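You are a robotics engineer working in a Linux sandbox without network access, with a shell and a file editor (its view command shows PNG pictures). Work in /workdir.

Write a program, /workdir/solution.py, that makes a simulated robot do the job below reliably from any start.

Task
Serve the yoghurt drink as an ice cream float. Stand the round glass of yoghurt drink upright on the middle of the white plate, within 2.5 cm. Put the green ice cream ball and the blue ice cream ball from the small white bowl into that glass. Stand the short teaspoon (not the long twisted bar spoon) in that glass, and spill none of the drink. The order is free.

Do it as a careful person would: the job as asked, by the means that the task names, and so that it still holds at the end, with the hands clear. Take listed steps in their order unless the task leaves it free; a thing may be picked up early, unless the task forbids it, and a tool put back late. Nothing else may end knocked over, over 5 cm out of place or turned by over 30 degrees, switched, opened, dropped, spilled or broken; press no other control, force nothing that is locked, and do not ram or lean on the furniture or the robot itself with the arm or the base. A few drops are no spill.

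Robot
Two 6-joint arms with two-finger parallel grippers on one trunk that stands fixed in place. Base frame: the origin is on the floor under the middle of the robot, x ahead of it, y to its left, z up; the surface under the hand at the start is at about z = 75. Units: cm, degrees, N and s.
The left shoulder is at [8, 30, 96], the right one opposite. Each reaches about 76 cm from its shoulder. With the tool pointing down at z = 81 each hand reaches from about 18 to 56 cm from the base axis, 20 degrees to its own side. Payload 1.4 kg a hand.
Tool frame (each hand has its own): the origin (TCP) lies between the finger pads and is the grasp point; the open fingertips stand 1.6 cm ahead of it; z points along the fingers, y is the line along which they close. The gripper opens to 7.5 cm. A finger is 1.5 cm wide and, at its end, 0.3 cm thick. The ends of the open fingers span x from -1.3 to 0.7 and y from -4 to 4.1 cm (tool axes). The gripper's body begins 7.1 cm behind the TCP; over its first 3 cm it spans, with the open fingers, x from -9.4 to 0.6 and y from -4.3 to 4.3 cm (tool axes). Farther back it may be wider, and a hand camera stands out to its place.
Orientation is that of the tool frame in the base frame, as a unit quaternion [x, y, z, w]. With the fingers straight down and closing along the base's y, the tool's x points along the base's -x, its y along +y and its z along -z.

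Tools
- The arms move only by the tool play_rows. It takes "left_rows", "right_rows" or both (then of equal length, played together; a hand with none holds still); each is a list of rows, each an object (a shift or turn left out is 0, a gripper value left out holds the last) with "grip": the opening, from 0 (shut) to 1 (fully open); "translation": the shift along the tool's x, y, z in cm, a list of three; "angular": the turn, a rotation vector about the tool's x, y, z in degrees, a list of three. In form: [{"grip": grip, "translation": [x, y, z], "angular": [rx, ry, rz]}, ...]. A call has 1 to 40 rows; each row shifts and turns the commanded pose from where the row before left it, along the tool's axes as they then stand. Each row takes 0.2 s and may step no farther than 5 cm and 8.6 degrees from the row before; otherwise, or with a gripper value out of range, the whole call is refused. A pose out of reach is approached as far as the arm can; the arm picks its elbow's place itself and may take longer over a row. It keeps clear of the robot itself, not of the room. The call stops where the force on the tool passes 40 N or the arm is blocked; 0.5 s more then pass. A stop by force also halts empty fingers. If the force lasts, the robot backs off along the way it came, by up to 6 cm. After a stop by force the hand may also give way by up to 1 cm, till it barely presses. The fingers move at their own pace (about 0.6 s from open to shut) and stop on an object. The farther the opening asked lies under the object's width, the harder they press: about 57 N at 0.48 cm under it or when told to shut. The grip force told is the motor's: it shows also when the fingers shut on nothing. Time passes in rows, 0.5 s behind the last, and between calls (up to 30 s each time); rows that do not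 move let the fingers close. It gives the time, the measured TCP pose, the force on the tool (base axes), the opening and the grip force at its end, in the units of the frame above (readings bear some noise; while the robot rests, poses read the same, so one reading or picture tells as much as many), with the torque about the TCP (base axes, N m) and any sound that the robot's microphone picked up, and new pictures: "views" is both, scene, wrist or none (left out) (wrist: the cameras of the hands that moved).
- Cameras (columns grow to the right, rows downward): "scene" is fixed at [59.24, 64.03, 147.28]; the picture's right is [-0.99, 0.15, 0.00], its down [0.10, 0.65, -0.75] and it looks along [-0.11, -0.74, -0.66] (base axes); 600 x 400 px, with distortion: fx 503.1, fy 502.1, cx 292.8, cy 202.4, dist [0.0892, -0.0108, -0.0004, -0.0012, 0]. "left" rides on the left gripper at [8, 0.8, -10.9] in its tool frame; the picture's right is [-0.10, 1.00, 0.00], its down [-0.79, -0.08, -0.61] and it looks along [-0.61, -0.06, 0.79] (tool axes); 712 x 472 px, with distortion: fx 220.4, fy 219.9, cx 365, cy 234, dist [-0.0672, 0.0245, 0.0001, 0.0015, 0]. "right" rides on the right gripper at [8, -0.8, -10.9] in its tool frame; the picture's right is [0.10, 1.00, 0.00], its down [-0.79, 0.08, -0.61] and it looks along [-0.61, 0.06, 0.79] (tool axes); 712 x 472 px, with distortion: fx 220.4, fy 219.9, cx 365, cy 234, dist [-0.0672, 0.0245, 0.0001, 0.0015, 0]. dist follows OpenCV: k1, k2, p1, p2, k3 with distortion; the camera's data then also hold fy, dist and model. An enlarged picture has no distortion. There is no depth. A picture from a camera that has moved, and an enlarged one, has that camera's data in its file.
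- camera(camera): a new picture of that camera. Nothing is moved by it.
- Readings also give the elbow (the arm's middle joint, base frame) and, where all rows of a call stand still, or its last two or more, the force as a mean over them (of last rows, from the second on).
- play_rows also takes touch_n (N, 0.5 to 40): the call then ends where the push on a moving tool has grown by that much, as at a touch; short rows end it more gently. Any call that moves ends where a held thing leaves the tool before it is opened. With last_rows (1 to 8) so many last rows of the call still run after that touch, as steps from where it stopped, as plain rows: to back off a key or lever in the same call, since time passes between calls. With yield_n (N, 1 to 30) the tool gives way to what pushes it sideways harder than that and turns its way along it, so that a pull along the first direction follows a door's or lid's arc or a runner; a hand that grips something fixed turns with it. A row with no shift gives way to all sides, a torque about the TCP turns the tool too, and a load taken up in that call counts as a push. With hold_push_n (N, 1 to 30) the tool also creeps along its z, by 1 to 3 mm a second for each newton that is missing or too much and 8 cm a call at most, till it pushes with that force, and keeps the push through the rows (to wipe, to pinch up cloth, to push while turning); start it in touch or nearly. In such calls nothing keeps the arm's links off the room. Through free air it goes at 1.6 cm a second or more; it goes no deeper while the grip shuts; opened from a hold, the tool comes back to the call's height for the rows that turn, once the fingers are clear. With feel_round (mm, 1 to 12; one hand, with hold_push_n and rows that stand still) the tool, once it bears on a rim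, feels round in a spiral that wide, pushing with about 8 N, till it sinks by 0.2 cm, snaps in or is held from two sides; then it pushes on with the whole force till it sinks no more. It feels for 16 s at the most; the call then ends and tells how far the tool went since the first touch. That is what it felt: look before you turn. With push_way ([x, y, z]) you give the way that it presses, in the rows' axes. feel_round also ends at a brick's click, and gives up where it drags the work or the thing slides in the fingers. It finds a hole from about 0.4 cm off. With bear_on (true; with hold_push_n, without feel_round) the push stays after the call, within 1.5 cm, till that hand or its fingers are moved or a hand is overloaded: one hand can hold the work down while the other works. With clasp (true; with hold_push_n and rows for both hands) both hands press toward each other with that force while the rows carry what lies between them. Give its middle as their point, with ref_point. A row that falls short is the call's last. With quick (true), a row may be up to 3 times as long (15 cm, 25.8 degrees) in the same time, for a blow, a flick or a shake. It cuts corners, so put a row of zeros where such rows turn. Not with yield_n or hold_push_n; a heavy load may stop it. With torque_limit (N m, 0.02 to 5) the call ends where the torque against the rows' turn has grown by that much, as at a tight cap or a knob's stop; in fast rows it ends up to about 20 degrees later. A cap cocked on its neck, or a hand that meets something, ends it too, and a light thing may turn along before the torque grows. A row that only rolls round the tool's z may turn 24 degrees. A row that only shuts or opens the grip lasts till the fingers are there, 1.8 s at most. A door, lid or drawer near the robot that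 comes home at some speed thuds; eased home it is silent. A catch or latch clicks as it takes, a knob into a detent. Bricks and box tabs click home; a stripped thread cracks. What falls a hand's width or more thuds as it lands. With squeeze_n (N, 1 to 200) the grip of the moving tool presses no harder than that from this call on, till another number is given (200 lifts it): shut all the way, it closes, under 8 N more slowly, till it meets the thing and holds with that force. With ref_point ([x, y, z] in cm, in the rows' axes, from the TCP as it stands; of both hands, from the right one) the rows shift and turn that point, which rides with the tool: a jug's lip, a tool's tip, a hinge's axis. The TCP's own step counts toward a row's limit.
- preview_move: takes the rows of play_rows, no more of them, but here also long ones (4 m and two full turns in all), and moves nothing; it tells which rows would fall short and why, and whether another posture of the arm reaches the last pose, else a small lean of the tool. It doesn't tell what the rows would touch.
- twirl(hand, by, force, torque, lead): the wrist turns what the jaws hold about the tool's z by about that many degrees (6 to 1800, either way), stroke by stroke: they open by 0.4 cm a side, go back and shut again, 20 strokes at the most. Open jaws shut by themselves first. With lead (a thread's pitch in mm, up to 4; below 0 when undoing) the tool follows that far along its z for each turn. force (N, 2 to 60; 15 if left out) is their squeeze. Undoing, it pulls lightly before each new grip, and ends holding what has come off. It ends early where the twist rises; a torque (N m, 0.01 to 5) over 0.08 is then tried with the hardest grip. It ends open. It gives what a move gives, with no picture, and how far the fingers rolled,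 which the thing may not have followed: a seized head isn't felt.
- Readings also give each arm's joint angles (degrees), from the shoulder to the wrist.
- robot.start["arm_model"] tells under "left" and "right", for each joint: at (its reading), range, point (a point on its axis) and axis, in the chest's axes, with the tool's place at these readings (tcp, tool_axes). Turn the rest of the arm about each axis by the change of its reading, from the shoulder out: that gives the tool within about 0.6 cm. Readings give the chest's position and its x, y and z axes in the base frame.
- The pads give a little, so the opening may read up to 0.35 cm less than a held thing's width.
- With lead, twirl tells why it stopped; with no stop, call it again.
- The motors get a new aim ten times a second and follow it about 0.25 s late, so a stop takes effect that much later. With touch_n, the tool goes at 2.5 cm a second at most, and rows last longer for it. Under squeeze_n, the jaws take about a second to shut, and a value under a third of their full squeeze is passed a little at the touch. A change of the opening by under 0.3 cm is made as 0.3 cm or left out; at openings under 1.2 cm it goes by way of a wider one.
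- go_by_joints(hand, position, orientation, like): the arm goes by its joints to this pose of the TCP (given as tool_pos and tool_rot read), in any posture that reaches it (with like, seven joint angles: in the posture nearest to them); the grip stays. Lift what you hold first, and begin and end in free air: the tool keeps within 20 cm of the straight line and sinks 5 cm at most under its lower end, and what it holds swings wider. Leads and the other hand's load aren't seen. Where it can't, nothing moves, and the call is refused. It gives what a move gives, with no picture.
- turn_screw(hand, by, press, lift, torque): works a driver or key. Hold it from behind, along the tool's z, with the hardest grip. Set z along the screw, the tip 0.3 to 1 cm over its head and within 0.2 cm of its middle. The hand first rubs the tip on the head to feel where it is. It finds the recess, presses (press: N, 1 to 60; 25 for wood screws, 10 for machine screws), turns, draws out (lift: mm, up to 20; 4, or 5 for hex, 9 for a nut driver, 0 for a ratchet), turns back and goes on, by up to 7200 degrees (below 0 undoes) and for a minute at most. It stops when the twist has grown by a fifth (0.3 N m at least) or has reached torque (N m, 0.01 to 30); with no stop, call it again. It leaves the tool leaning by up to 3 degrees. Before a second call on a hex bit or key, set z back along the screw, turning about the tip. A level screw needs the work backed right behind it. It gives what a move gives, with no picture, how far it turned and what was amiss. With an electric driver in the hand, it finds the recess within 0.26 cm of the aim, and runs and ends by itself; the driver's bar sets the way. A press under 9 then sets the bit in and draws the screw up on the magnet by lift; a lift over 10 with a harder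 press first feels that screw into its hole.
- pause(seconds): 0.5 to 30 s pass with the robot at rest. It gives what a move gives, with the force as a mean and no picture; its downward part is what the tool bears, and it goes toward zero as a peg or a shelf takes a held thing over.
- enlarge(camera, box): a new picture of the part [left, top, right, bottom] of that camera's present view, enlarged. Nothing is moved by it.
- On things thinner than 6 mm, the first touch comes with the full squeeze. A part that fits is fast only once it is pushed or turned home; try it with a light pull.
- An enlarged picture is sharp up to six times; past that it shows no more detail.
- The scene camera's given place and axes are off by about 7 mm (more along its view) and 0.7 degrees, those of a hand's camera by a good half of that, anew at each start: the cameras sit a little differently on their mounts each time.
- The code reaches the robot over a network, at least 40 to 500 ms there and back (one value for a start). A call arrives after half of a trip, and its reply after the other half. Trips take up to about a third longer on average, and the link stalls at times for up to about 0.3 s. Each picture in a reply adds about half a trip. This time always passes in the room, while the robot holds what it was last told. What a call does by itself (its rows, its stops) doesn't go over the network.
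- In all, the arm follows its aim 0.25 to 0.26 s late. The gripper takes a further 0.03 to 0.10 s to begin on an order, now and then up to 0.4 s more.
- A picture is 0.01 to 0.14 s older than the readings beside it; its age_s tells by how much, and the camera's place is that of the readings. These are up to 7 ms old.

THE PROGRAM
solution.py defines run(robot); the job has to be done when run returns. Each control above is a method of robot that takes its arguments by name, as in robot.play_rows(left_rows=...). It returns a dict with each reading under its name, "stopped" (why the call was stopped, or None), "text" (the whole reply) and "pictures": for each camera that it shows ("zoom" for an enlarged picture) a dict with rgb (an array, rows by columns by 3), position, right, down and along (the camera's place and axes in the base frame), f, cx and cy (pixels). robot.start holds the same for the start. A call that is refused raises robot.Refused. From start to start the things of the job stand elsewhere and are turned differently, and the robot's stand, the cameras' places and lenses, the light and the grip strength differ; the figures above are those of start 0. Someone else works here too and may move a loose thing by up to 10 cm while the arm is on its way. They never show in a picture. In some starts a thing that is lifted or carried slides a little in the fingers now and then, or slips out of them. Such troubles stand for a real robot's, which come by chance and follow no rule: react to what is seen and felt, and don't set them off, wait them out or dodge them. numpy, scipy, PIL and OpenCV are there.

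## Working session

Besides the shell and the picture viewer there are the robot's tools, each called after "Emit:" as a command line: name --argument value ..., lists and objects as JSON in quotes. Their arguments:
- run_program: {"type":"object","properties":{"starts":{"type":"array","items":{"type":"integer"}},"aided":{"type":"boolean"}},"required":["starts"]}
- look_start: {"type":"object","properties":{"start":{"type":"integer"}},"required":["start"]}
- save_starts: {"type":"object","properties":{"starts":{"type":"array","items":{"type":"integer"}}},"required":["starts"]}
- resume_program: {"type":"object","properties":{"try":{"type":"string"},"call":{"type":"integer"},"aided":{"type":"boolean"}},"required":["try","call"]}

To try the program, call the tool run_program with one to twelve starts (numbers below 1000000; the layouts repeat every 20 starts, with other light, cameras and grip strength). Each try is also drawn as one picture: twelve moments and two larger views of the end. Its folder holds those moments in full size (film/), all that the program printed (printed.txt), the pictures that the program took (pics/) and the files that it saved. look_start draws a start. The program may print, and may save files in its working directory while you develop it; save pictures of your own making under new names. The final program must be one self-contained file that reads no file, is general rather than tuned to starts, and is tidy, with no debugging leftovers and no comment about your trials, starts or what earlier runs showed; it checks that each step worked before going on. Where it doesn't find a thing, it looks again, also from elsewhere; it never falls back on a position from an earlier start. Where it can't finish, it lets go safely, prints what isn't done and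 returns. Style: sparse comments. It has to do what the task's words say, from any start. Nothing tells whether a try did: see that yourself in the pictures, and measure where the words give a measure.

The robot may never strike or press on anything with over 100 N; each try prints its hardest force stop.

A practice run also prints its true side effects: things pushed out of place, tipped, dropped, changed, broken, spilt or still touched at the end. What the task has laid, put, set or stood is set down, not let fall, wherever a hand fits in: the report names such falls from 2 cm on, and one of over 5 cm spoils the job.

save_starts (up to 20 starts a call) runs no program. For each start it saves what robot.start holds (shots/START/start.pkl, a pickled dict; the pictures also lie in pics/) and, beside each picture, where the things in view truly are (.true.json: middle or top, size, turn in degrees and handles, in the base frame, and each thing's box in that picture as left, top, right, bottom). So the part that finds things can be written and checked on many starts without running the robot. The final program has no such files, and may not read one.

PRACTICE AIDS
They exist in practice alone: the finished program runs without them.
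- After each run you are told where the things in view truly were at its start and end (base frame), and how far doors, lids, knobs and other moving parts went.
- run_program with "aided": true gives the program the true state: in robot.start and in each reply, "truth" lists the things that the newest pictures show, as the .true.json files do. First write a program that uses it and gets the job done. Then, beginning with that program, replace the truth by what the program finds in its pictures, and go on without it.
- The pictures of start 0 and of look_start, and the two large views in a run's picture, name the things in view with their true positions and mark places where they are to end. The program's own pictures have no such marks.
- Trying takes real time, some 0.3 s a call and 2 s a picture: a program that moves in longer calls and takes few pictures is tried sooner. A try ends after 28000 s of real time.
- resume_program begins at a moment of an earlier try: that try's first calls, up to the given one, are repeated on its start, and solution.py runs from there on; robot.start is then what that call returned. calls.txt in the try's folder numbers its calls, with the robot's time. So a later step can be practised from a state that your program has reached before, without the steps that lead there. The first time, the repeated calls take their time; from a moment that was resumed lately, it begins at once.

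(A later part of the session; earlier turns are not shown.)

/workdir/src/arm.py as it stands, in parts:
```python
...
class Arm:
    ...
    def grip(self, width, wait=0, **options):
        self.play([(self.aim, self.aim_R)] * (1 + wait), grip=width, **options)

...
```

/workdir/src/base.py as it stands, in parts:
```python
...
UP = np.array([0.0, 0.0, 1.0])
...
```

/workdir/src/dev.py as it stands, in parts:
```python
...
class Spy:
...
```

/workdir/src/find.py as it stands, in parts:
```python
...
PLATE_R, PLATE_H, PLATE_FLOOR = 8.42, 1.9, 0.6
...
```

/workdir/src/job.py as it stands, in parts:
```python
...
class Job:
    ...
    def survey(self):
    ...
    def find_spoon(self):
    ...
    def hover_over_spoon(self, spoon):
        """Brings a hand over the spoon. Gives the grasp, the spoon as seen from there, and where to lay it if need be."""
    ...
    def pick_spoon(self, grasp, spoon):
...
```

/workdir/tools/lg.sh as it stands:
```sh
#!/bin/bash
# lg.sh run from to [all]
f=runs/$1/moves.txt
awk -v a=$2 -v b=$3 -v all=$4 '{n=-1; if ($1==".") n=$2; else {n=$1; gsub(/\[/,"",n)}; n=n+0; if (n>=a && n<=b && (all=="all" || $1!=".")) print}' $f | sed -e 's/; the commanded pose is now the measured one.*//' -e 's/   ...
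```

```bash
cd /workdir; for r in runs/027* runs/034*; do echo $r $(grep " held " $r/moves.txt | grep -v "held thing" | sed 's/.*held \[\([^]]*\)\].*/\1|/' | tr -s ' '); done; W=170 tools/lg.sh 027_start21 1 300 all | grep -B4 "left the tool" | grep -v trouble | cut -c1-150
```

```text
runs/027_start20 6.91 0.16 3.98| 6.86 0.12 4.18| 6.84 0.09 4.21| 6.87 0.2 4.16| 6.86 0.23 4.2 |
runs/027_start21 5.99 -0.01 5.27| 5.98 -0.02 5.31| 6.02 -0.01 5.19| 6.09 0.02 5.14| 6.06 0.02 5.18|
runs/027_start22 6.85 -0.19 4.45| 7.02 -0.21 4.65| 7.05 -0.22 4.59| 7.01 -0.26 4.87| 7.06 -0.2 4.67| 7.12 -0.13 4.52|
runs/027_start29 6.24 0.39 5.51| 6.13 0.41 5.66| 6.11 0.4 5.7 | 6.06 0.41 5.73| 6.04 0.34 5.74|
runs/027_start32 6.75 -0.12 4.15| 6.78 0.01 4.08| 6.81 -0. 4.05| 6.84 0.04 4.01| 6.71 0. 4. | 6.84 -0.09 3.92| 6.97 -0.04 3.83|
runs/027_start34 6.43 0.11 4.99| 6.38 0.06 5.09| 6.41 0.12 5.09| 6.29 0.06 5.46| 6.32 0.16 5.41| 6.22 0.31 5.49|
runs/034_start43 7.46 0.42 2.77| 7.45 0.39 2.91| 7.47 0.39 2.84| 7.51 0.47 3.1 | 7.34 0.36 3.28|
runs/034_start44 6.06 0.05 5.09| 6.01 0.03 5.02| 6. 0.11 5.14| 6.02 0.2 5.21|
runs/034_start45 6.06 -0.22 5.02| 6.01 -0.2 5.11| 5.99 -0.18 5.13| 5.99 -0.19 5.18|
runs/034_start46 6.97 -0. 4.06| 6.88 0.13 4.21| 6.89 0.12 4.2 | 6.88 0.11 4.2 | 6.81 0.17 4.27| 6.96 0.17 4.27|
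runs/034_start47 7.12 -0.15 3.17| 7.08 -0.17 3.29| 7.07 -0.18 3.29| 7.06 -0.17 3.34| 7.05 -0.16 3.34|
runs/034_start49 6.39 0.38 5.19| 6.27 0.39 5.5 | 6.29 0.38 5.52| 6.27 0.36 5.49| 6.29 0.32 5.65|
[53 84s] at ball [ 0.29 -0.08 0.79]
 . 54 r n=2 p=[ 33.13 -31.19 77.63] lag=[ 0.31 -0.03 0.36] [ 0.2 -0.9 0.2] F=[-0.5, 0.3, 1.2] w=2.68 0.0 
 . 55 r n=3 p=[ 33.16 -31.16 77.05] lag=[0.34 0. 0.39] [ 0.3 -0.8 0. ] F=[0.8, 0.8, 2.8] w=2.68 0.1 
[55 86s] at ball [ 0.11 -0.04 0.03]
 . 56 r n=6 p=[ 33.1 -31.11 77.01] lag=[0.28 0.05 0.35] [ 0.3 -0.6 0.1] F=[0.9, 0.5, 0.3] w=2.12 2.2 stopped in row 4 (right hand): the held thing lef
--
[160 271s] spoon touch True [-0.1 0.15 0.16]
 . 161 l n=6 p=[36.95 8.66 76.88] lag=[ 0.04 -0.18 1.08] [ 0.1 -1.5 0.1] F=[-3.0, 1.1, 7.3] w=0.68 43.5 
 . 162 l n=2 p=[36.91 8.68 76.93] lag=[-0. -0.16 1.13] [ 0.4 -1.6 0. ] F=[-1.1, 0.2, 0.1] w=1.28 0.0 
 . 163 l n=6 p=[36.93 8.64 76.94] lag=[ 0.02 -0.2 1.14] [ 0.3 -1.7 -0. ] F=[0.2, 0.0, 0.5] w=0.76 10.5 
 . 164 l n=13 p=[36.47 8.93 82.53] lag=[-0.44 0.09 -5.33] [ 0.8 0.7 -0.3] F=[0.2, -1.0, -0.2] w=0.56 0.1 stopped in row 8 (left hand): the held thing 
--
 . 194 l n=2 p=[35.74 9.65 76.96] lag=[ 0.12 -0.15 0.78] [-0.1 -0.2 -0. ] F=[-0.2, -0.4, 5.1] w=3.22 0.1 
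 . 195 l n=2 p=[35.79 9.72 76.93] lag=[ 0.17 -0.08 1.15] [ 0.3 -0.7 -0.1] F=[-2.9, 0.2, 7.6] w=3.24 0.5 
[195 349s] spoon touch True [0.05 0.11 0.23]
 . 196 l n=6 p=[35.71 9.93 76.9 ] lag=[0.09 0.13 1.12] [ 1.2 -1. -0. ] F=[-3.3, 0.9, 7.1] w=0.74 12.7 
 . 197 l n=13 p=[35.43 10.07 82.43] lag=[-0.19 0.27 -5.45] [0.8 0.1 0.1] F=[0.1, 0.0, -0.6] w=0.06 0.1 stopped in row 8 (left hand): the held thing le
```

```bash
cd /workdir; cat > src/e10.py <<'EOF'


def run(robot):
    robot = Spy(robot)
    job = Job(robot)
    job.survey()
    job.room.at['glass'] = job.room.at['plate'] + PLATE_FLOOR * UP
    grasp, spoon, place = job.hover_over_spoon(job.find_spoon())
    held = job.pick_spoon(grasp, spoon)
    arm = held.arm

    def soft(*a, **k):
        with contextlib.suppress(Trouble):
            arm.grip(*a, **k)
        return f'{arm.width}/{arm.force}'
    arm.held = None
    w0 = arm.width + arm.force / 330
    print('w0', w0, arm.force)
    for squeeze in (4, 6, 8, 10, 13, 16):
        for k in range(2):
            out = [soft(w0 + 0.45, wait=1, squeeze_n=200), soft(w0 - 0.17, wait=3, squeeze_n=200)]
            out += ['>>', soft(0, wait=2, squeeze_n=squeeze), soft(0, wait=6)]
            print(squeeze, *out)
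    for under in (0.1, 0.14, 0.18, 0.22, 0.26):
        out = []
        for k in range(4):
            soft(w0 + 0.45, wait=1, squeeze_n=200)
            out.append(soft(w0 - under, wait=3, squeeze_n=200))
        print(under, *out)
EOF
cd src; cat base.py find.py fit.py see.py arm.py room.py dev.py job.py e10.py > ../solution.py
```

```text
(no output)
```

Emit:
run_program --starts '[44,46]' --aided true

```text
start 44: the program ran to its end; ended at 197 s after 115 calls; force stops 0; side effects: small spoon is still touched; picture: runs/035_start44/film.png
truly, at the start (base frame, cm): round glass middle [70.2, -5.9, 79.6], turned -90.0 degrees; side plate middle [44.4, -6.0, 76.0], turned 84.0 degrees; green ice cream ball middle [33.0, -26.0, 76.7], turned -90.0 degrees; blue ice cream ball middle [35.0, -22.0, 76.7], turned -90.0 degrees; teaspoon middle [25.3, 13.3, 75.7], turned -161.0 degrees; glass top [70.2, -5.9, 75.4], turned -90.0 degrees; mug middle [42.0, 34.5, 79.7], turned 110.0 degrees; small bowl middle [34.0, -24.0, 77.3], turned -90.0 degrees; tall glass middle [44.0, 45.0, 82.5], turned -90.0 degrees; paper straw middle [42.3, 53.1, 85.8], turned -84.0 degrees; paper straw middle [43.5, 53.5, 85.8], turned -50.0 degrees; paper straw middle [44.3, 54.1, 85.8], turned -37.0 degrees; paper straw middle [44.7, 54.8, 85.8], turned -26.0 degrees; paper straw middle [39.5, 58.0, 85.8], turned 145.0 degrees; paper straw middle [45.0, 55.7, 85.8], turned -14.0 degrees; paper straw middle [40.2, 58.6, 85.8], turned 134.0 degrees
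truly, at the end (base frame, cm): round glass middle [70.2, -5.9, 79.6], turned -90.0 degrees; side plate middle [44.4, -6.0, 76.0], turned 84.0 degrees; green ice cream ball middle [33.0, -26.0, 76.7], turned -90.0 degrees; blue ice cream ball middle [35.0, -22.0, 76.7], turned -90.0 degrees; teaspoon middle [25.0, 14.0, 75.7], turned -161.0 degrees; glass top [70.2, -5.9, 75.4], turned -90.0 degrees; mug middle [42.0, 34.5, 79.7], turned 110.0 degrees; opened yoghurt bottle middle [56.5, 25.0, 79.9], turned 80.0 degrees; bar spoon middle [38.0, -50.0, 75.4], turned -90.0 degrees; crumpled foil lid middle [60.1, 18.2, 75.3], turned -38.0 degrees; tall glass middle [44.0, 45.0, 82.5], turned -90.0 degrees; small bowl middle [34.0, -24.0, 77.3], turned -90.0 degrees; paper straw middle [42.3, 53.1, 85.8], turned -84.0 degrees; paper straw middle [43.5, 53.5, 85.8], turned -50.0 degrees; paper straw middle [44.3, 54.1, 85.8], turned -37.0 degrees; pint glass middle [42.0, 56.1, 82.5], turned -90.0 degrees
truly, parts that move: window handle turns from 0 (shut) to 90 (open) degrees: 0 at the start, 0 to 0 on the way, 0 at the end
w0 0.8278787878787879 9.2
4 1.29/0.1 0.77/10.4 >> 0.78/7.2 0.8/7.0
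4 1.3/0.0 0.78/10.6 >> 0.78/7.3 0.78/6.9
6 1.29/0.0 0.78/10.8 >> 0.78/9.3 0.78/9.5
6 1.27/0.0 0.76/38.2 >> 0.76/37.8 0.76/37.2
8 1.25/0.0 0.76/40.3 >> 0.76/40.4 0.76/40.5
8 1.25/0.1 0.76/39.9 >> 0.76/41.0 0.76/40.5
10 1.25/0.0 0.76/40.6 >> 0.76/40.5 0.76/39.8
10 1.25/0.0 0.76/39.9 >> 0.76/39.9 0.76/39.7
13 1.25/0.1 0.76/40.6 >> 0.76/40.0 0.76/40.6
13 1.25/0.1 0.76/40.2 >> 0.76/40.4 0.76/39.6
16 1.25/0.1 0.76/39.9 >> 0.76/40.0 0.76/39.9
16 1.25/0.1 0.76/39.4 >> 0.76/39.2 0.76/39.7
0.1 0.83/7.4 0.8/9.3 0.76/37.2 0.83/6.6
0.14 0.8/9.5 0.8/11.0 0.78/12.0 0.76/37.8
0.18 0.76/39.6 0.76/40.3 0.76/40.9 0.76/40.5
0.22 0.76/41.0 0.76/40.3 0.76/40.3 0.76/40.4
0.26 0.74/45.3 0.78/16.1 0.76/43.6 0.78/15.8

start 46: the program ran to its end; ended at 229 s after 123 calls; force stops 0; side effects: small spoon is still touched; picture: runs/035_start46/film.png
truly, at the start (base frame, cm): round glass middle [70.2, 4.1, 79.6], turned -90.0 degrees; side plate middle [25.7, 3.1, 76.0], turned -83.0 degrees; green ice cream ball middle [33.0, -16.0, 76.7], turned -90.0 degrees; blue ice cream ball middle [35.0, -12.0, 76.7], turned -90.0 degrees; teaspoon middle [36.7, 25.5, 75.7], turned 106.0 degrees; glass top [70.2, 4.1, 75.4], turned -90.0 degrees; small bowl middle [34.0, -14.0, 77.3], turned -90.0 degrees; bar spoon middle [38.0, -40.0, 75.4], turned -90.0 degrees; mug middle [42.0, 44.5, 79.7], turned 110.0 degrees
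truly, at the end (base frame, cm): round glass middle [70.2, 4.1, 79.6], turned -90.0 degrees; side plate middle [25.7, 3.1, 76.0], turned -83.0 degrees; green ice cream ball middle [33.0, -16.0, 76.7], turned -90.0 degrees; blue ice cream ball middle [35.0, -12.0, 76.7], turned -90.0 degrees; teaspoon middle [36.7, 25.6, 75.7], turned 106.0 degrees; glass top [70.2, 4.1, 75.4], turned -90.0 degrees; mug middle [42.0, 44.5, 79.7], turned 110.0 degrees; opened yoghurt bottle middle [56.5, 35.0, 79.9], turned 80.0 degrees; crumpled foil lid middle [60.1, 28.2, 75.3], turned -38.0 degrees; bar spoon middle [38.0, -40.0, 75.4], turned -90.0 degrees; white yoghurt bottle middle [72.6, 15.9, 79.9], turned 110.0 degrees; small bowl middle [34.0, -14.0, 77.3], turned -90.0 degrees; foil lid of the white yoghurt bottle middle [72.9, 16.0, 84.6]; dark blue yoghurt bottle middle [75.6, 10.2, 79.9], turned 99.0 degrees; foil lid of the dark blue yoghurt bottle middle [75.9, 10.2, 84.6]; frosted yoghurt bottle middle [78.6, 14.8, 79.9], turned 100.0 degrees
truly, parts that move: kitchen scale tare button slides from 0 (shut) to 2 (open) mm: -0 at the start, -0 to -0 on the way, -0 at the end; syrup pump slides from 0 (shut) to 13 (open) mm: -0 at the start, -0 to -0 on the way, -0 at the end
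w0 0.8087878787878788 9.5
4 1.28/0.1 0.77/9.8 >> 0.78/6.8 0.78/6.1
4 1.28/0.1 0.77/10.4 >> 0.71/41.6 0.71/41.3
6 1.31/0.1 0.77/7.9 >> 0.77/7.6 0.77/7.3
6 1.28/0.1 0.71/37.4 >> 0.71/37.0 0.71/37.5
8 1.21/0.2 0.77/7.3 >> 0.77/7.3 0.77/7.4
8 1.28/0.1 0.77/11.3 >> 0.75/11.5 0.75/11.3
10 1.26/0.0 0.71/37.8 >> 0.71/38.2 0.71/37.7
10 1.21/0.0 0.77/7.8 >> 0.77/8.1 0.77/7.5
13 1.28/0.1 0.71/37.6 >> 0.71/36.9 0.71/37.3
13 1.21/0.0 0.77/7.5 >> 0.71/40.4 0.71/40.2
16 1.31/0.0 0.77/8.1 >> 0.71/39.9 0.71/40.2
16 1.31/0.0 0.77/8.0 >> 0.71/40.8 0.71/40.4
0.1 0.77/8.0 1.1/0.0 0.77/7.5 0.77/7.3
0.14 0.71/37.0 0.77/6.6 0.71/36.6 0.77/7.4
0.18 0.75/11.1 0.71/37.5 0.77/7.1 0.75/11.1
0.22 0.75/13.0 0.75/13.0 0.75/12.9 0.75/13.1
0.26 0.75/13.8 0.75/13.1 0.75/13.1 0.75/12.8
```

```bash
cd /workdir; mkdir -p bak/v6b; cp src/{base,find,fit,see,arm,room,dev,job}.py bak/v6b/; cat build.sh; wc -l src/*.py; cat src/base.py src/arm.py
```

```text
#!/bin/bash
# build.sh [final]
cd /workdir/src
if [ "$1" = final ]; then cat base.py find.py fit.py see.py arm.py room.py job.py | grep -v '#D$' > ../solution.py
else cat base.py find.py fit.py see.py arm.py room.py dev.py job.py > ../solution.py; fi
python3 -m py_compile ../solution.py && wc -l ../solution.py
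   241 src/arm.py
    45 src/arm0.py
    96 src/arm1.py
   106 src/base.py
    81 src/dev.py
    19 src/e1.py
    29 src/e10.py
    28 src/e2.py
    31 src/e3.py
    40 src/e4.py
    71 src/e5.py
    52 src/e6.py
    41 src/e7.py
    38 src/e8.py
    24 src/e9.py
   173 src/find.py
    59 src/fit.py
   755 src/job.py
    88 src/room.py
   175 src/see.py
  2192 total
import contextlib
import copy
import itertools
from typing import NamedTuple

import numpy as np
import cv2
from scipy.ndimage import distance_transform_edt, map_coordinates
from scipy.spatial.transform import Rotation as Rot

UP = np.array([0.0, 0.0, 1.0])


def unit(v):
    v = np.asarray(v, float)
    return v / np.linalg.norm(v, axis=-1, keepdims=True)


def rotvec(v):
    return Rot.from_rotvec(v).as_matrix()


def logrot(R):
    return Rot.from_matrix(R).as_rotvec()


def tool_frame(yaw, pitch, roll=0.0):
    """Fingers down, pitched outward by pitch toward the heading yaw, then rolled about them."""
    down = np.diag([-1.0, 1.0, -1.0])
    return Rot.from_euler('ZY', [yaw, -pitch], degrees=True).as_matrix() @ down @ rotvec([0, 0, np.radians(roll)])


class View:
    def __init__(self, pic):
        self.rgb = np.asarray(pic['rgb'])
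        self.p = np.array(pic['position'], float)
        u, _, vt = np.linalg.svd(np.array([pic['right'], pic['down'], pic['along']], float).T)
        self.R = u @ vt
        self.K = np.array([[pic['f'], 0, pic['cx']], [0, pic.get('fy', pic['f']), pic['cy']], [0, 0, 1]], float)
        self.dist = np.array(pic.get('dist', np.zeros(5)), float)
        self.open = np.ones(self.rgb.shape[:2], bool)

    def project(self, pts):
        c = (np.asarray(pts, float) - self.p) @ self.R
        z = np.maximum(c[..., 2], 1e-3)
        x, y = c[..., 0] / z, c[..., 1] / z
        k1, k2, p1, p2, k3 = self.dist
        r2 = x * x + y * y
        g = 1 + r2 * (k1 + r2 * (k2 + r2 * k3))
        xd = x * g + 2 * p1 * x * y + p2 * (r2 + 2 * x * x)
        yd = y * g + p1 * (r2 + 2 * y * y) + 2 * p2 * x * y
        return np.stack([self.K[0, 0] * xd + self.K[0, 2], self.K[1, 1] * yd + self.K[1, 2]], -1)

    def sees(self, pts, margin=0):
        c = (np.asarray(pts, float) - self.p) @ self.R
        px, (h, w) = self.project(pts), self.rgb.shape[:2]
        ahead = c[..., 2] > 0.35 * np.linalg.norm(c, axis=-1)
        inside = np.all((px >= margin) & (px <= np.array([w, h]) - 1 - margin), axis=-1)
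        return ahead & inside & self.open[px[..., 1].clip(0, h - 1).astype(int), px[..., 0].clip(0, w - 1).astype(int)]

    def rays(self, px):
        px = np.asarray(px, float)
        n = cv2.undistortPointsIter(px.reshape(-1, 1, 2), self.K, self.dist, None, None, (cv2.TERM_CRITERIA_COUNT, 20, 0))
        d = np.c_[n.reshape(-1, 2), np.ones(len(n))] @ self.R.T
        return unit(d).reshape(px.shape[:-1] + (3,))

    def on_plane(self, px, z):
        d = self.rays(px)
        return self.p + d * ((z - self.p[2]) / d[..., 2])[..., None]


class Kinematics:
    def __init__(self, model, chest_pos, chest_axes):
        C, c = np.array(chest_axes, float).T, np.array(chest_pos, float)
        self.live = [i for i, a in enumerate(model['axis']) if np.linalg.norm(a) > 0.5]
        self.at = np.array(model['at'])[self.live]
        self.range = np.array(model['range'])[self.live]
        self.point = np.array(model['point'])[self.live] @ C.T + c
        self.axis = unit(np.array(model['axis'])[self.live] @ C.T)
        self.tcp = C @ np.array(model['tcp']) + c
        u, _, vt = np.linalg.svd(C @ np.array(model['tool_axes']).T)
        self.R0 = u @ vt

    def forward(self, q):
        R, t = np.eye(3), np.zeros(3)
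        points, axes = [], []
        turns = rotvec(self.axis * np.radians(q - self.at)[:, None])
        for p, a, Q in zip(self.point, self.axis, turns):
            points.append(R @ p + t)
            axes.append(R @ a)
            t = t + R @ (p - Q @ p)
            R = R @ Q
        return R @ self.tcp + t, R @ self.R0, np.array(points), np.array(axes)

    def inverse(self, p, R, q0, margin=2.0):
        lo, hi = self.range[:, 0] + margin, self.range[:, 1] - margin
        q = np.clip(q0, lo, hi)
        for _ in range(40):
            pp, RR, pts, ax = self.forward(q)
            e = np.r_[p - pp, 20 * logrot(R @ RR.T)]
            if np.linalg.norm(e) < 0.02:
                break
            J = np.r_[np.cross(ax, pp - pts).T, 20 * ax.T]
            dq = np.degrees(np.linalg.solve(J.T @ J + 1.0 * np.eye(len(q)), J.T @ e))
            q = np.clip(q + dq * min(1, 25 / np.abs(dq).max()), lo, hi)
        return q, float(np.linalg.norm(e))


FOLDED = np.array([0, 5, 88, 80, 90, 0.0])
OPEN, BALL_OPENING, BALL_CAGE, PAD_STIFFNESS = 7.5, 3.6, 2.9, 330
WIDTHS = {'glass': (5.5, 7.35), 'green': (1.2, 2.9), 'blue': (1.2, 2.9), 'spoon': (0.09, 2.9)}
TITLES = {'glass': 'the glass', 'green': 'the green ball', 'blue': 'the blue ball', 'spoon': 'the teaspoon', 'plate': 'the plate', 'bowl': 'the bowl'}


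class Trouble(Exception):
    """An attempt did not work out; the step may be tried again."""


class Halted(Trouble):
    """The robot ended a move early."""


class Missing(Trouble):
    """A thing shows nowhere."""


def heading(v):
    return np.degrees(np.arctan2(v[1], v[0]))


def flat(v):
    return np.array([v[0], v[1], 0.0])


def eased(count):
    s = np.arange(1, count + 1) / count
    return 0.5 * s + 0.25 * (1 - np.cos(np.pi * s))


class Arm:
    """aim is the commanded pose; p and R are the pose as read, which trails it. lens is the camera in the tool frame."""

    def __init__(self, robot, side):
        start = robot.start
        self.robot, self.side = robot, side
        self.kin = Kinematics(start['arm_model'][side], start['chest position'], start['chest axes'])
        self.base, self.parked, self.held, self.took = self.kin.point[0], False, None, None
        self.read(start)
        self.aim, self.aim_R = self.p, self.R
        self.lens = View(start['pictures'][side])
        self.lens.p, self.lens.R = self.R.T @ (self.lens.p - self.p), self.R.T @ self.lens.R
        self.mount = {'p': self.lens.p, 'R': self.lens.R, 'error': np.zeros(4), 'score': 0.0}
        self.calibrate(start['pictures'][side])

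    def read(self, reply):
        self.p = np.array(reply[self.side + '_tool_pos'], float)
        self.R = Rot.from_quat(reply[self.side + '_tool_rot']).as_matrix()
        self.q = np.array(reply[self.side + '_joint angles'], float)[self.kin.live]
        self.width, self.force = reply[self.side + '_gripper_width'], reply[self.side + '_finger_force']

    def calibrate(self, pic):
        error, score = Look(pic, dict(self.mount, error=np.zeros(4)), self.width).mount_error()
        if score > max(self.mount['score'], 0.4):
            self.mount.update(error=error, score=score)

    def look(self):
        pic = self.robot.camera(camera=self.side)['pictures'][self.side]
        if self.width > OPEN - 0.1 and self.mount['score'] < 0.85:
            self.calibrate(pic)
        return Look(pic, self.mount, self.width)

    def close_up(self, look, pts):
        """The part of the last look that shows pts, enlarged."""
        px, size = look.project(pts), np.array(look.rgb.shape[1::-1])
        half = np.minimum((np.ptp(px, axis=0) / size).max().clip(0.17) * size / 2, size / 2 - 1)
        middle = ((px.min(0) + px.max(0)) / 2).clip(half, size - 1 - half)
        reply = self.robot.enlarge(camera=self.side, box=np.r_[middle - half, middle + half].astype(int).tolist())
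        return Look(reply['pictures']['zoom'], self.mount, self.width).tilted(logrot(look.tool @ self.R.T)[:2])

    def send(self, poses, grip=None, **options):
        rows, p, R = [], self.aim, self.aim_R
        for p1, R1 in poses:
            rows.append({'translation': (R.T @ (p1 - p)).tolist(), 'angular': np.degrees(logrot(R.T @ R1)).tolist()})
            p, R = p1, R1
        if grip is not None:
            rows[0]['grip'] = min(grip / OPEN, 1.0)
        try:
            reply = self.robot.play_rows(**{self.side + '_rows': rows}, **options)
        except self.robot.Refused as refusal:
            raise Trouble(f'the {self.side} arm was refused a move: {refusal}')
        self.read(reply)
        log_move(self, reply, p, R, len(rows))  #D
        self.aim, self.aim_R, self.parked = p, R, False
        if reply['stopped']:
            self.settle(reply['stopped'])
        if 'out of reach' in reply['text'] and self.held != 'glass':
            if np.linalg.norm(p - self.p) > 2.5 or np.linalg.norm(logrot(R.T @ self.R)) > 0.15:
                self.settle('it fell short')
            self.aim, self.aim_R = self.p, self.R

    def settle(self, why):
        """After a stop the robot aims at the pose that it has."""
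        self.read(self.robot.pause(seconds=1.0))
        self.aim, self.aim_R = self.p, self.R
        raise Halted(f'the {self.side} arm halted: {why}')

    def play(self, poses, grip=None, **options):
        for i in range(0, len(poses), 40):
            self.send(poses[i:i + 40], grip, **options)
            if self.held and not self.holds(self.held):
                raise Trouble(f'the {self.side} hand lost its load')
            lag = self.p - self.aim
            if self.held != 'glass' and max(lag[2], np.hypot(*lag[:2])) > 2.4:
                self.relax()
                raise Trouble(f'the {self.side} hand met something')

    def line(self, by, R, step, turn):
        w = np.zeros(3) if R is None else logrot(self.aim_R.T @ R)
        count = max(1, int(np.ceil(max(np.linalg.norm(by) / step, np.degrees(np.linalg.norm(w)) / turn))))
        return [(self.aim + np.asarray(by) * s, self.aim_R @ rotvec(w * s)) for s in eased(count)]

    def shift(self, by, R=None, step=1.5, turn=4.0):
        self.play(self.line(by, R, step, turn))

    def relax(self):
        """Takes the command back to where the hand is, so that it no longer presses."""
        self.send(self.line(self.p - self.aim, self.R, 1.0, 3.0))

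    def grip(self, width, wait=0, **options):
        self.play([(self.aim, self.aim_R)] * (1 + wait), grip=width, **options)

    def holds(self, name):
        """A ball is held so lightly that the fingers may not feel it; then the camera tells."""
        return WIDTHS[name][0] < self.width < WIDTHS[name][1] and (self.force > 0.35 or name in BALLS and self.look().in_hand(name))

    def seize(self, name, squeeze, width=0):
        """A halt while the fingers close tells nothing; their readings afterwards do."""
        before = self.width
        with contextlib.suppress(Halted):
            self.grip(width, wait=5, squeeze_n=squeeze)
        if not self.holds(name):
            self.grip(before, wait=2)
            raise Trouble(f'{TITLES[name]} was missed')
        self.held, self.took = name, (self.p, self.R)

    def ease(self):
        """Grips anew, by position, till the fingers press moderately: a squeeze limit is loose on thin things."""
        for _ in range(4):
            if not 7.5 < self.force < 22:
                name, width = self.held, self.width + self.force / PAD_STIFFNESS
                self.held = None
                self.grip(width + 0.45, wait=1, squeeze_n=200)
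                self.seize(name, 200, max(width - 0.17, 0))

    def pinch(self, name):
        """Closes on a ball in short steps, since the fingers dent it at the end of a longer one."""
        for gap, widest in ((0.15, 2.28), (0.1, 2.28), (0.1, 2.4)):
            with contextlib.suppress(Halted):
                self.grip(2 * BALL_R + gap, squeeze_n=200)
                self.grip(2 * BALL_R - 0.07, wait=2, squeeze_n=1)
            if self.force > 0.55 and WIDTHS[name][0] < self.width < widest:
                self.held, self.took = name, (self.p, self.R)
                return
            self.grip(BALL_CAGE, squeeze_n=200)
        raise Trouble(f'{TITLES[name]} was missed')

    def release(self, by):
        self.held = None
        self.grip(self.width + by, wait=3)

    def rise(self, height=13.0):
        """Goes straight up or, where the joints do not allow that, up by the shoulder."""
        by = (TABLE + height - self.p[2]) * UP
        if by[2] < 1:
            return
        q = self.joints()
        if self.kin.inverse(self.aim + by, self.aim_R, q, margin=1.0)[1] < 0.5:
            return self.shift(by, step=1.0)
        raised = [q - np.array([0, angle, 0, 0, 0, 0]) for angle in range(2, 40, 2)]
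        self.play(self.path(q, min(raised, key=lambda r: abs(self.kin.forward(r)[0][2] - TABLE - height)), 0, 1.2))

    def reach(self, p, step=1.5, within=0.15):
        """Goes straight till the reading is at p, without winding the command far past it."""
        self.shift(p - self.p, step=step)
        for _ in range(3):
            if np.linalg.norm(p - self.p) < within or np.linalg.norm(self.aim + p - 2 * self.p) > 1.7:
                break
            self.shift(p - self.p, step=step)

    def lower(self, xy, lowest, step=0.4, gently=False):
        """Goes down over xy till the hand bears on something (True) or is at lowest."""
        light, firm = (-0.3, 0.9) if self.held == 'glass' or gently else (0.6, 1.4)
        stalls, moving = 0, False
        for _ in range(int((self.p[2] - lowest) / step) + 14):
            if self.p[2] < lowest:
                break
            before = self.p[2]
            self.shift(np.r_[np.clip(0.6 * (xy[:2] - self.p[:2]), -0.4, 0.4) * (stalls == 0), -step], step=0.3)
            followed, lag = before - self.p[2] > 0.4 * step, self.p[2] - self.aim[2]
            moving, stalls = moving or followed, 0 if followed else stalls + 1
            if lag > firm or (lag > light and stalls >= (4 if not moving else 1 if gently else 2)):
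                return True
        return False

    def solve(self, p, R):
        """Joint angles for a pose, or None."""
        turn = heading(p - 20 * R[:, 2] - self.base) * self.kin.axis[0, 2]
        seeds = [np.array([turn, 30, 90, 20, 90, roll]) for roll in (-80, 0, 80)]
        seed = max(seeds, key=lambda q: np.trace(self.kin.forward(q)[1].T @ R))
        q, miss = self.kin.inverse(p, R, seed, margin=4.0)
        return q if miss < 0.1 else None

    def joints(self):
        return self.kin.inverse(self.aim, self.aim_R, self.q, margin=0.0)[0]

    def path(self, q0, q1, arch, step):
        def poses(shares):
            return [self.kin.forward(q0 + (q1 - q0) * s - np.array([0, arch, 0, 0, 0, 0]) * np.sin(np.pi * s) ** 0.7)[:2] for s in shares]
        fine = poses(np.linspace(0, 1, 25).clip(0, 0.9999))
        size = max(max(np.linalg.norm(a[0] - b[0]) / step, np.degrees(np.linalg.norm(logrot(a[1].T @ b[1]))) / 5.2) for a, b in zip(fine, fine[1:]))
        return poses(eased(int(24 * size) + 1).clip(0, 1 - 1e-9))

    def swing(self, q, body, step=3.0, **options):
        """Goes by the joints, arching the way till body (tool-frame points) stays above the things on the counter."""
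        if self.parked:
            self.fold(q[0])
        for arch in (0, 5, 10, 15, 20):
            poses = self.path(self.joints(), q, arch, step)
            heights = [(p + body @ R.T)[:, 2].min() for p, R in poses]
            if min(heights) >= min(TABLE + 12, heights[0] - 0.3, heights[-1] - 0.3):
                break
        self.play(poses, **options)

    def fold(self, turn=None):
        q = self.joints()
        folded = np.r_[q[0], FOLDED[1:]]
        if np.abs(q - folded).max() > 12:
            self.parked = False
            self.swing(folded, hand_points(self.width))
        if turn is not None and abs(turn - q[0]) > 2:
            self.play(self.path(self.joints(), np.r_[turn, FOLDED[1:]], 0, 3.0))
        self.parked = False

    def park(self):
        if not self.parked:
            self.fold(-50)
            self.parked = True
```

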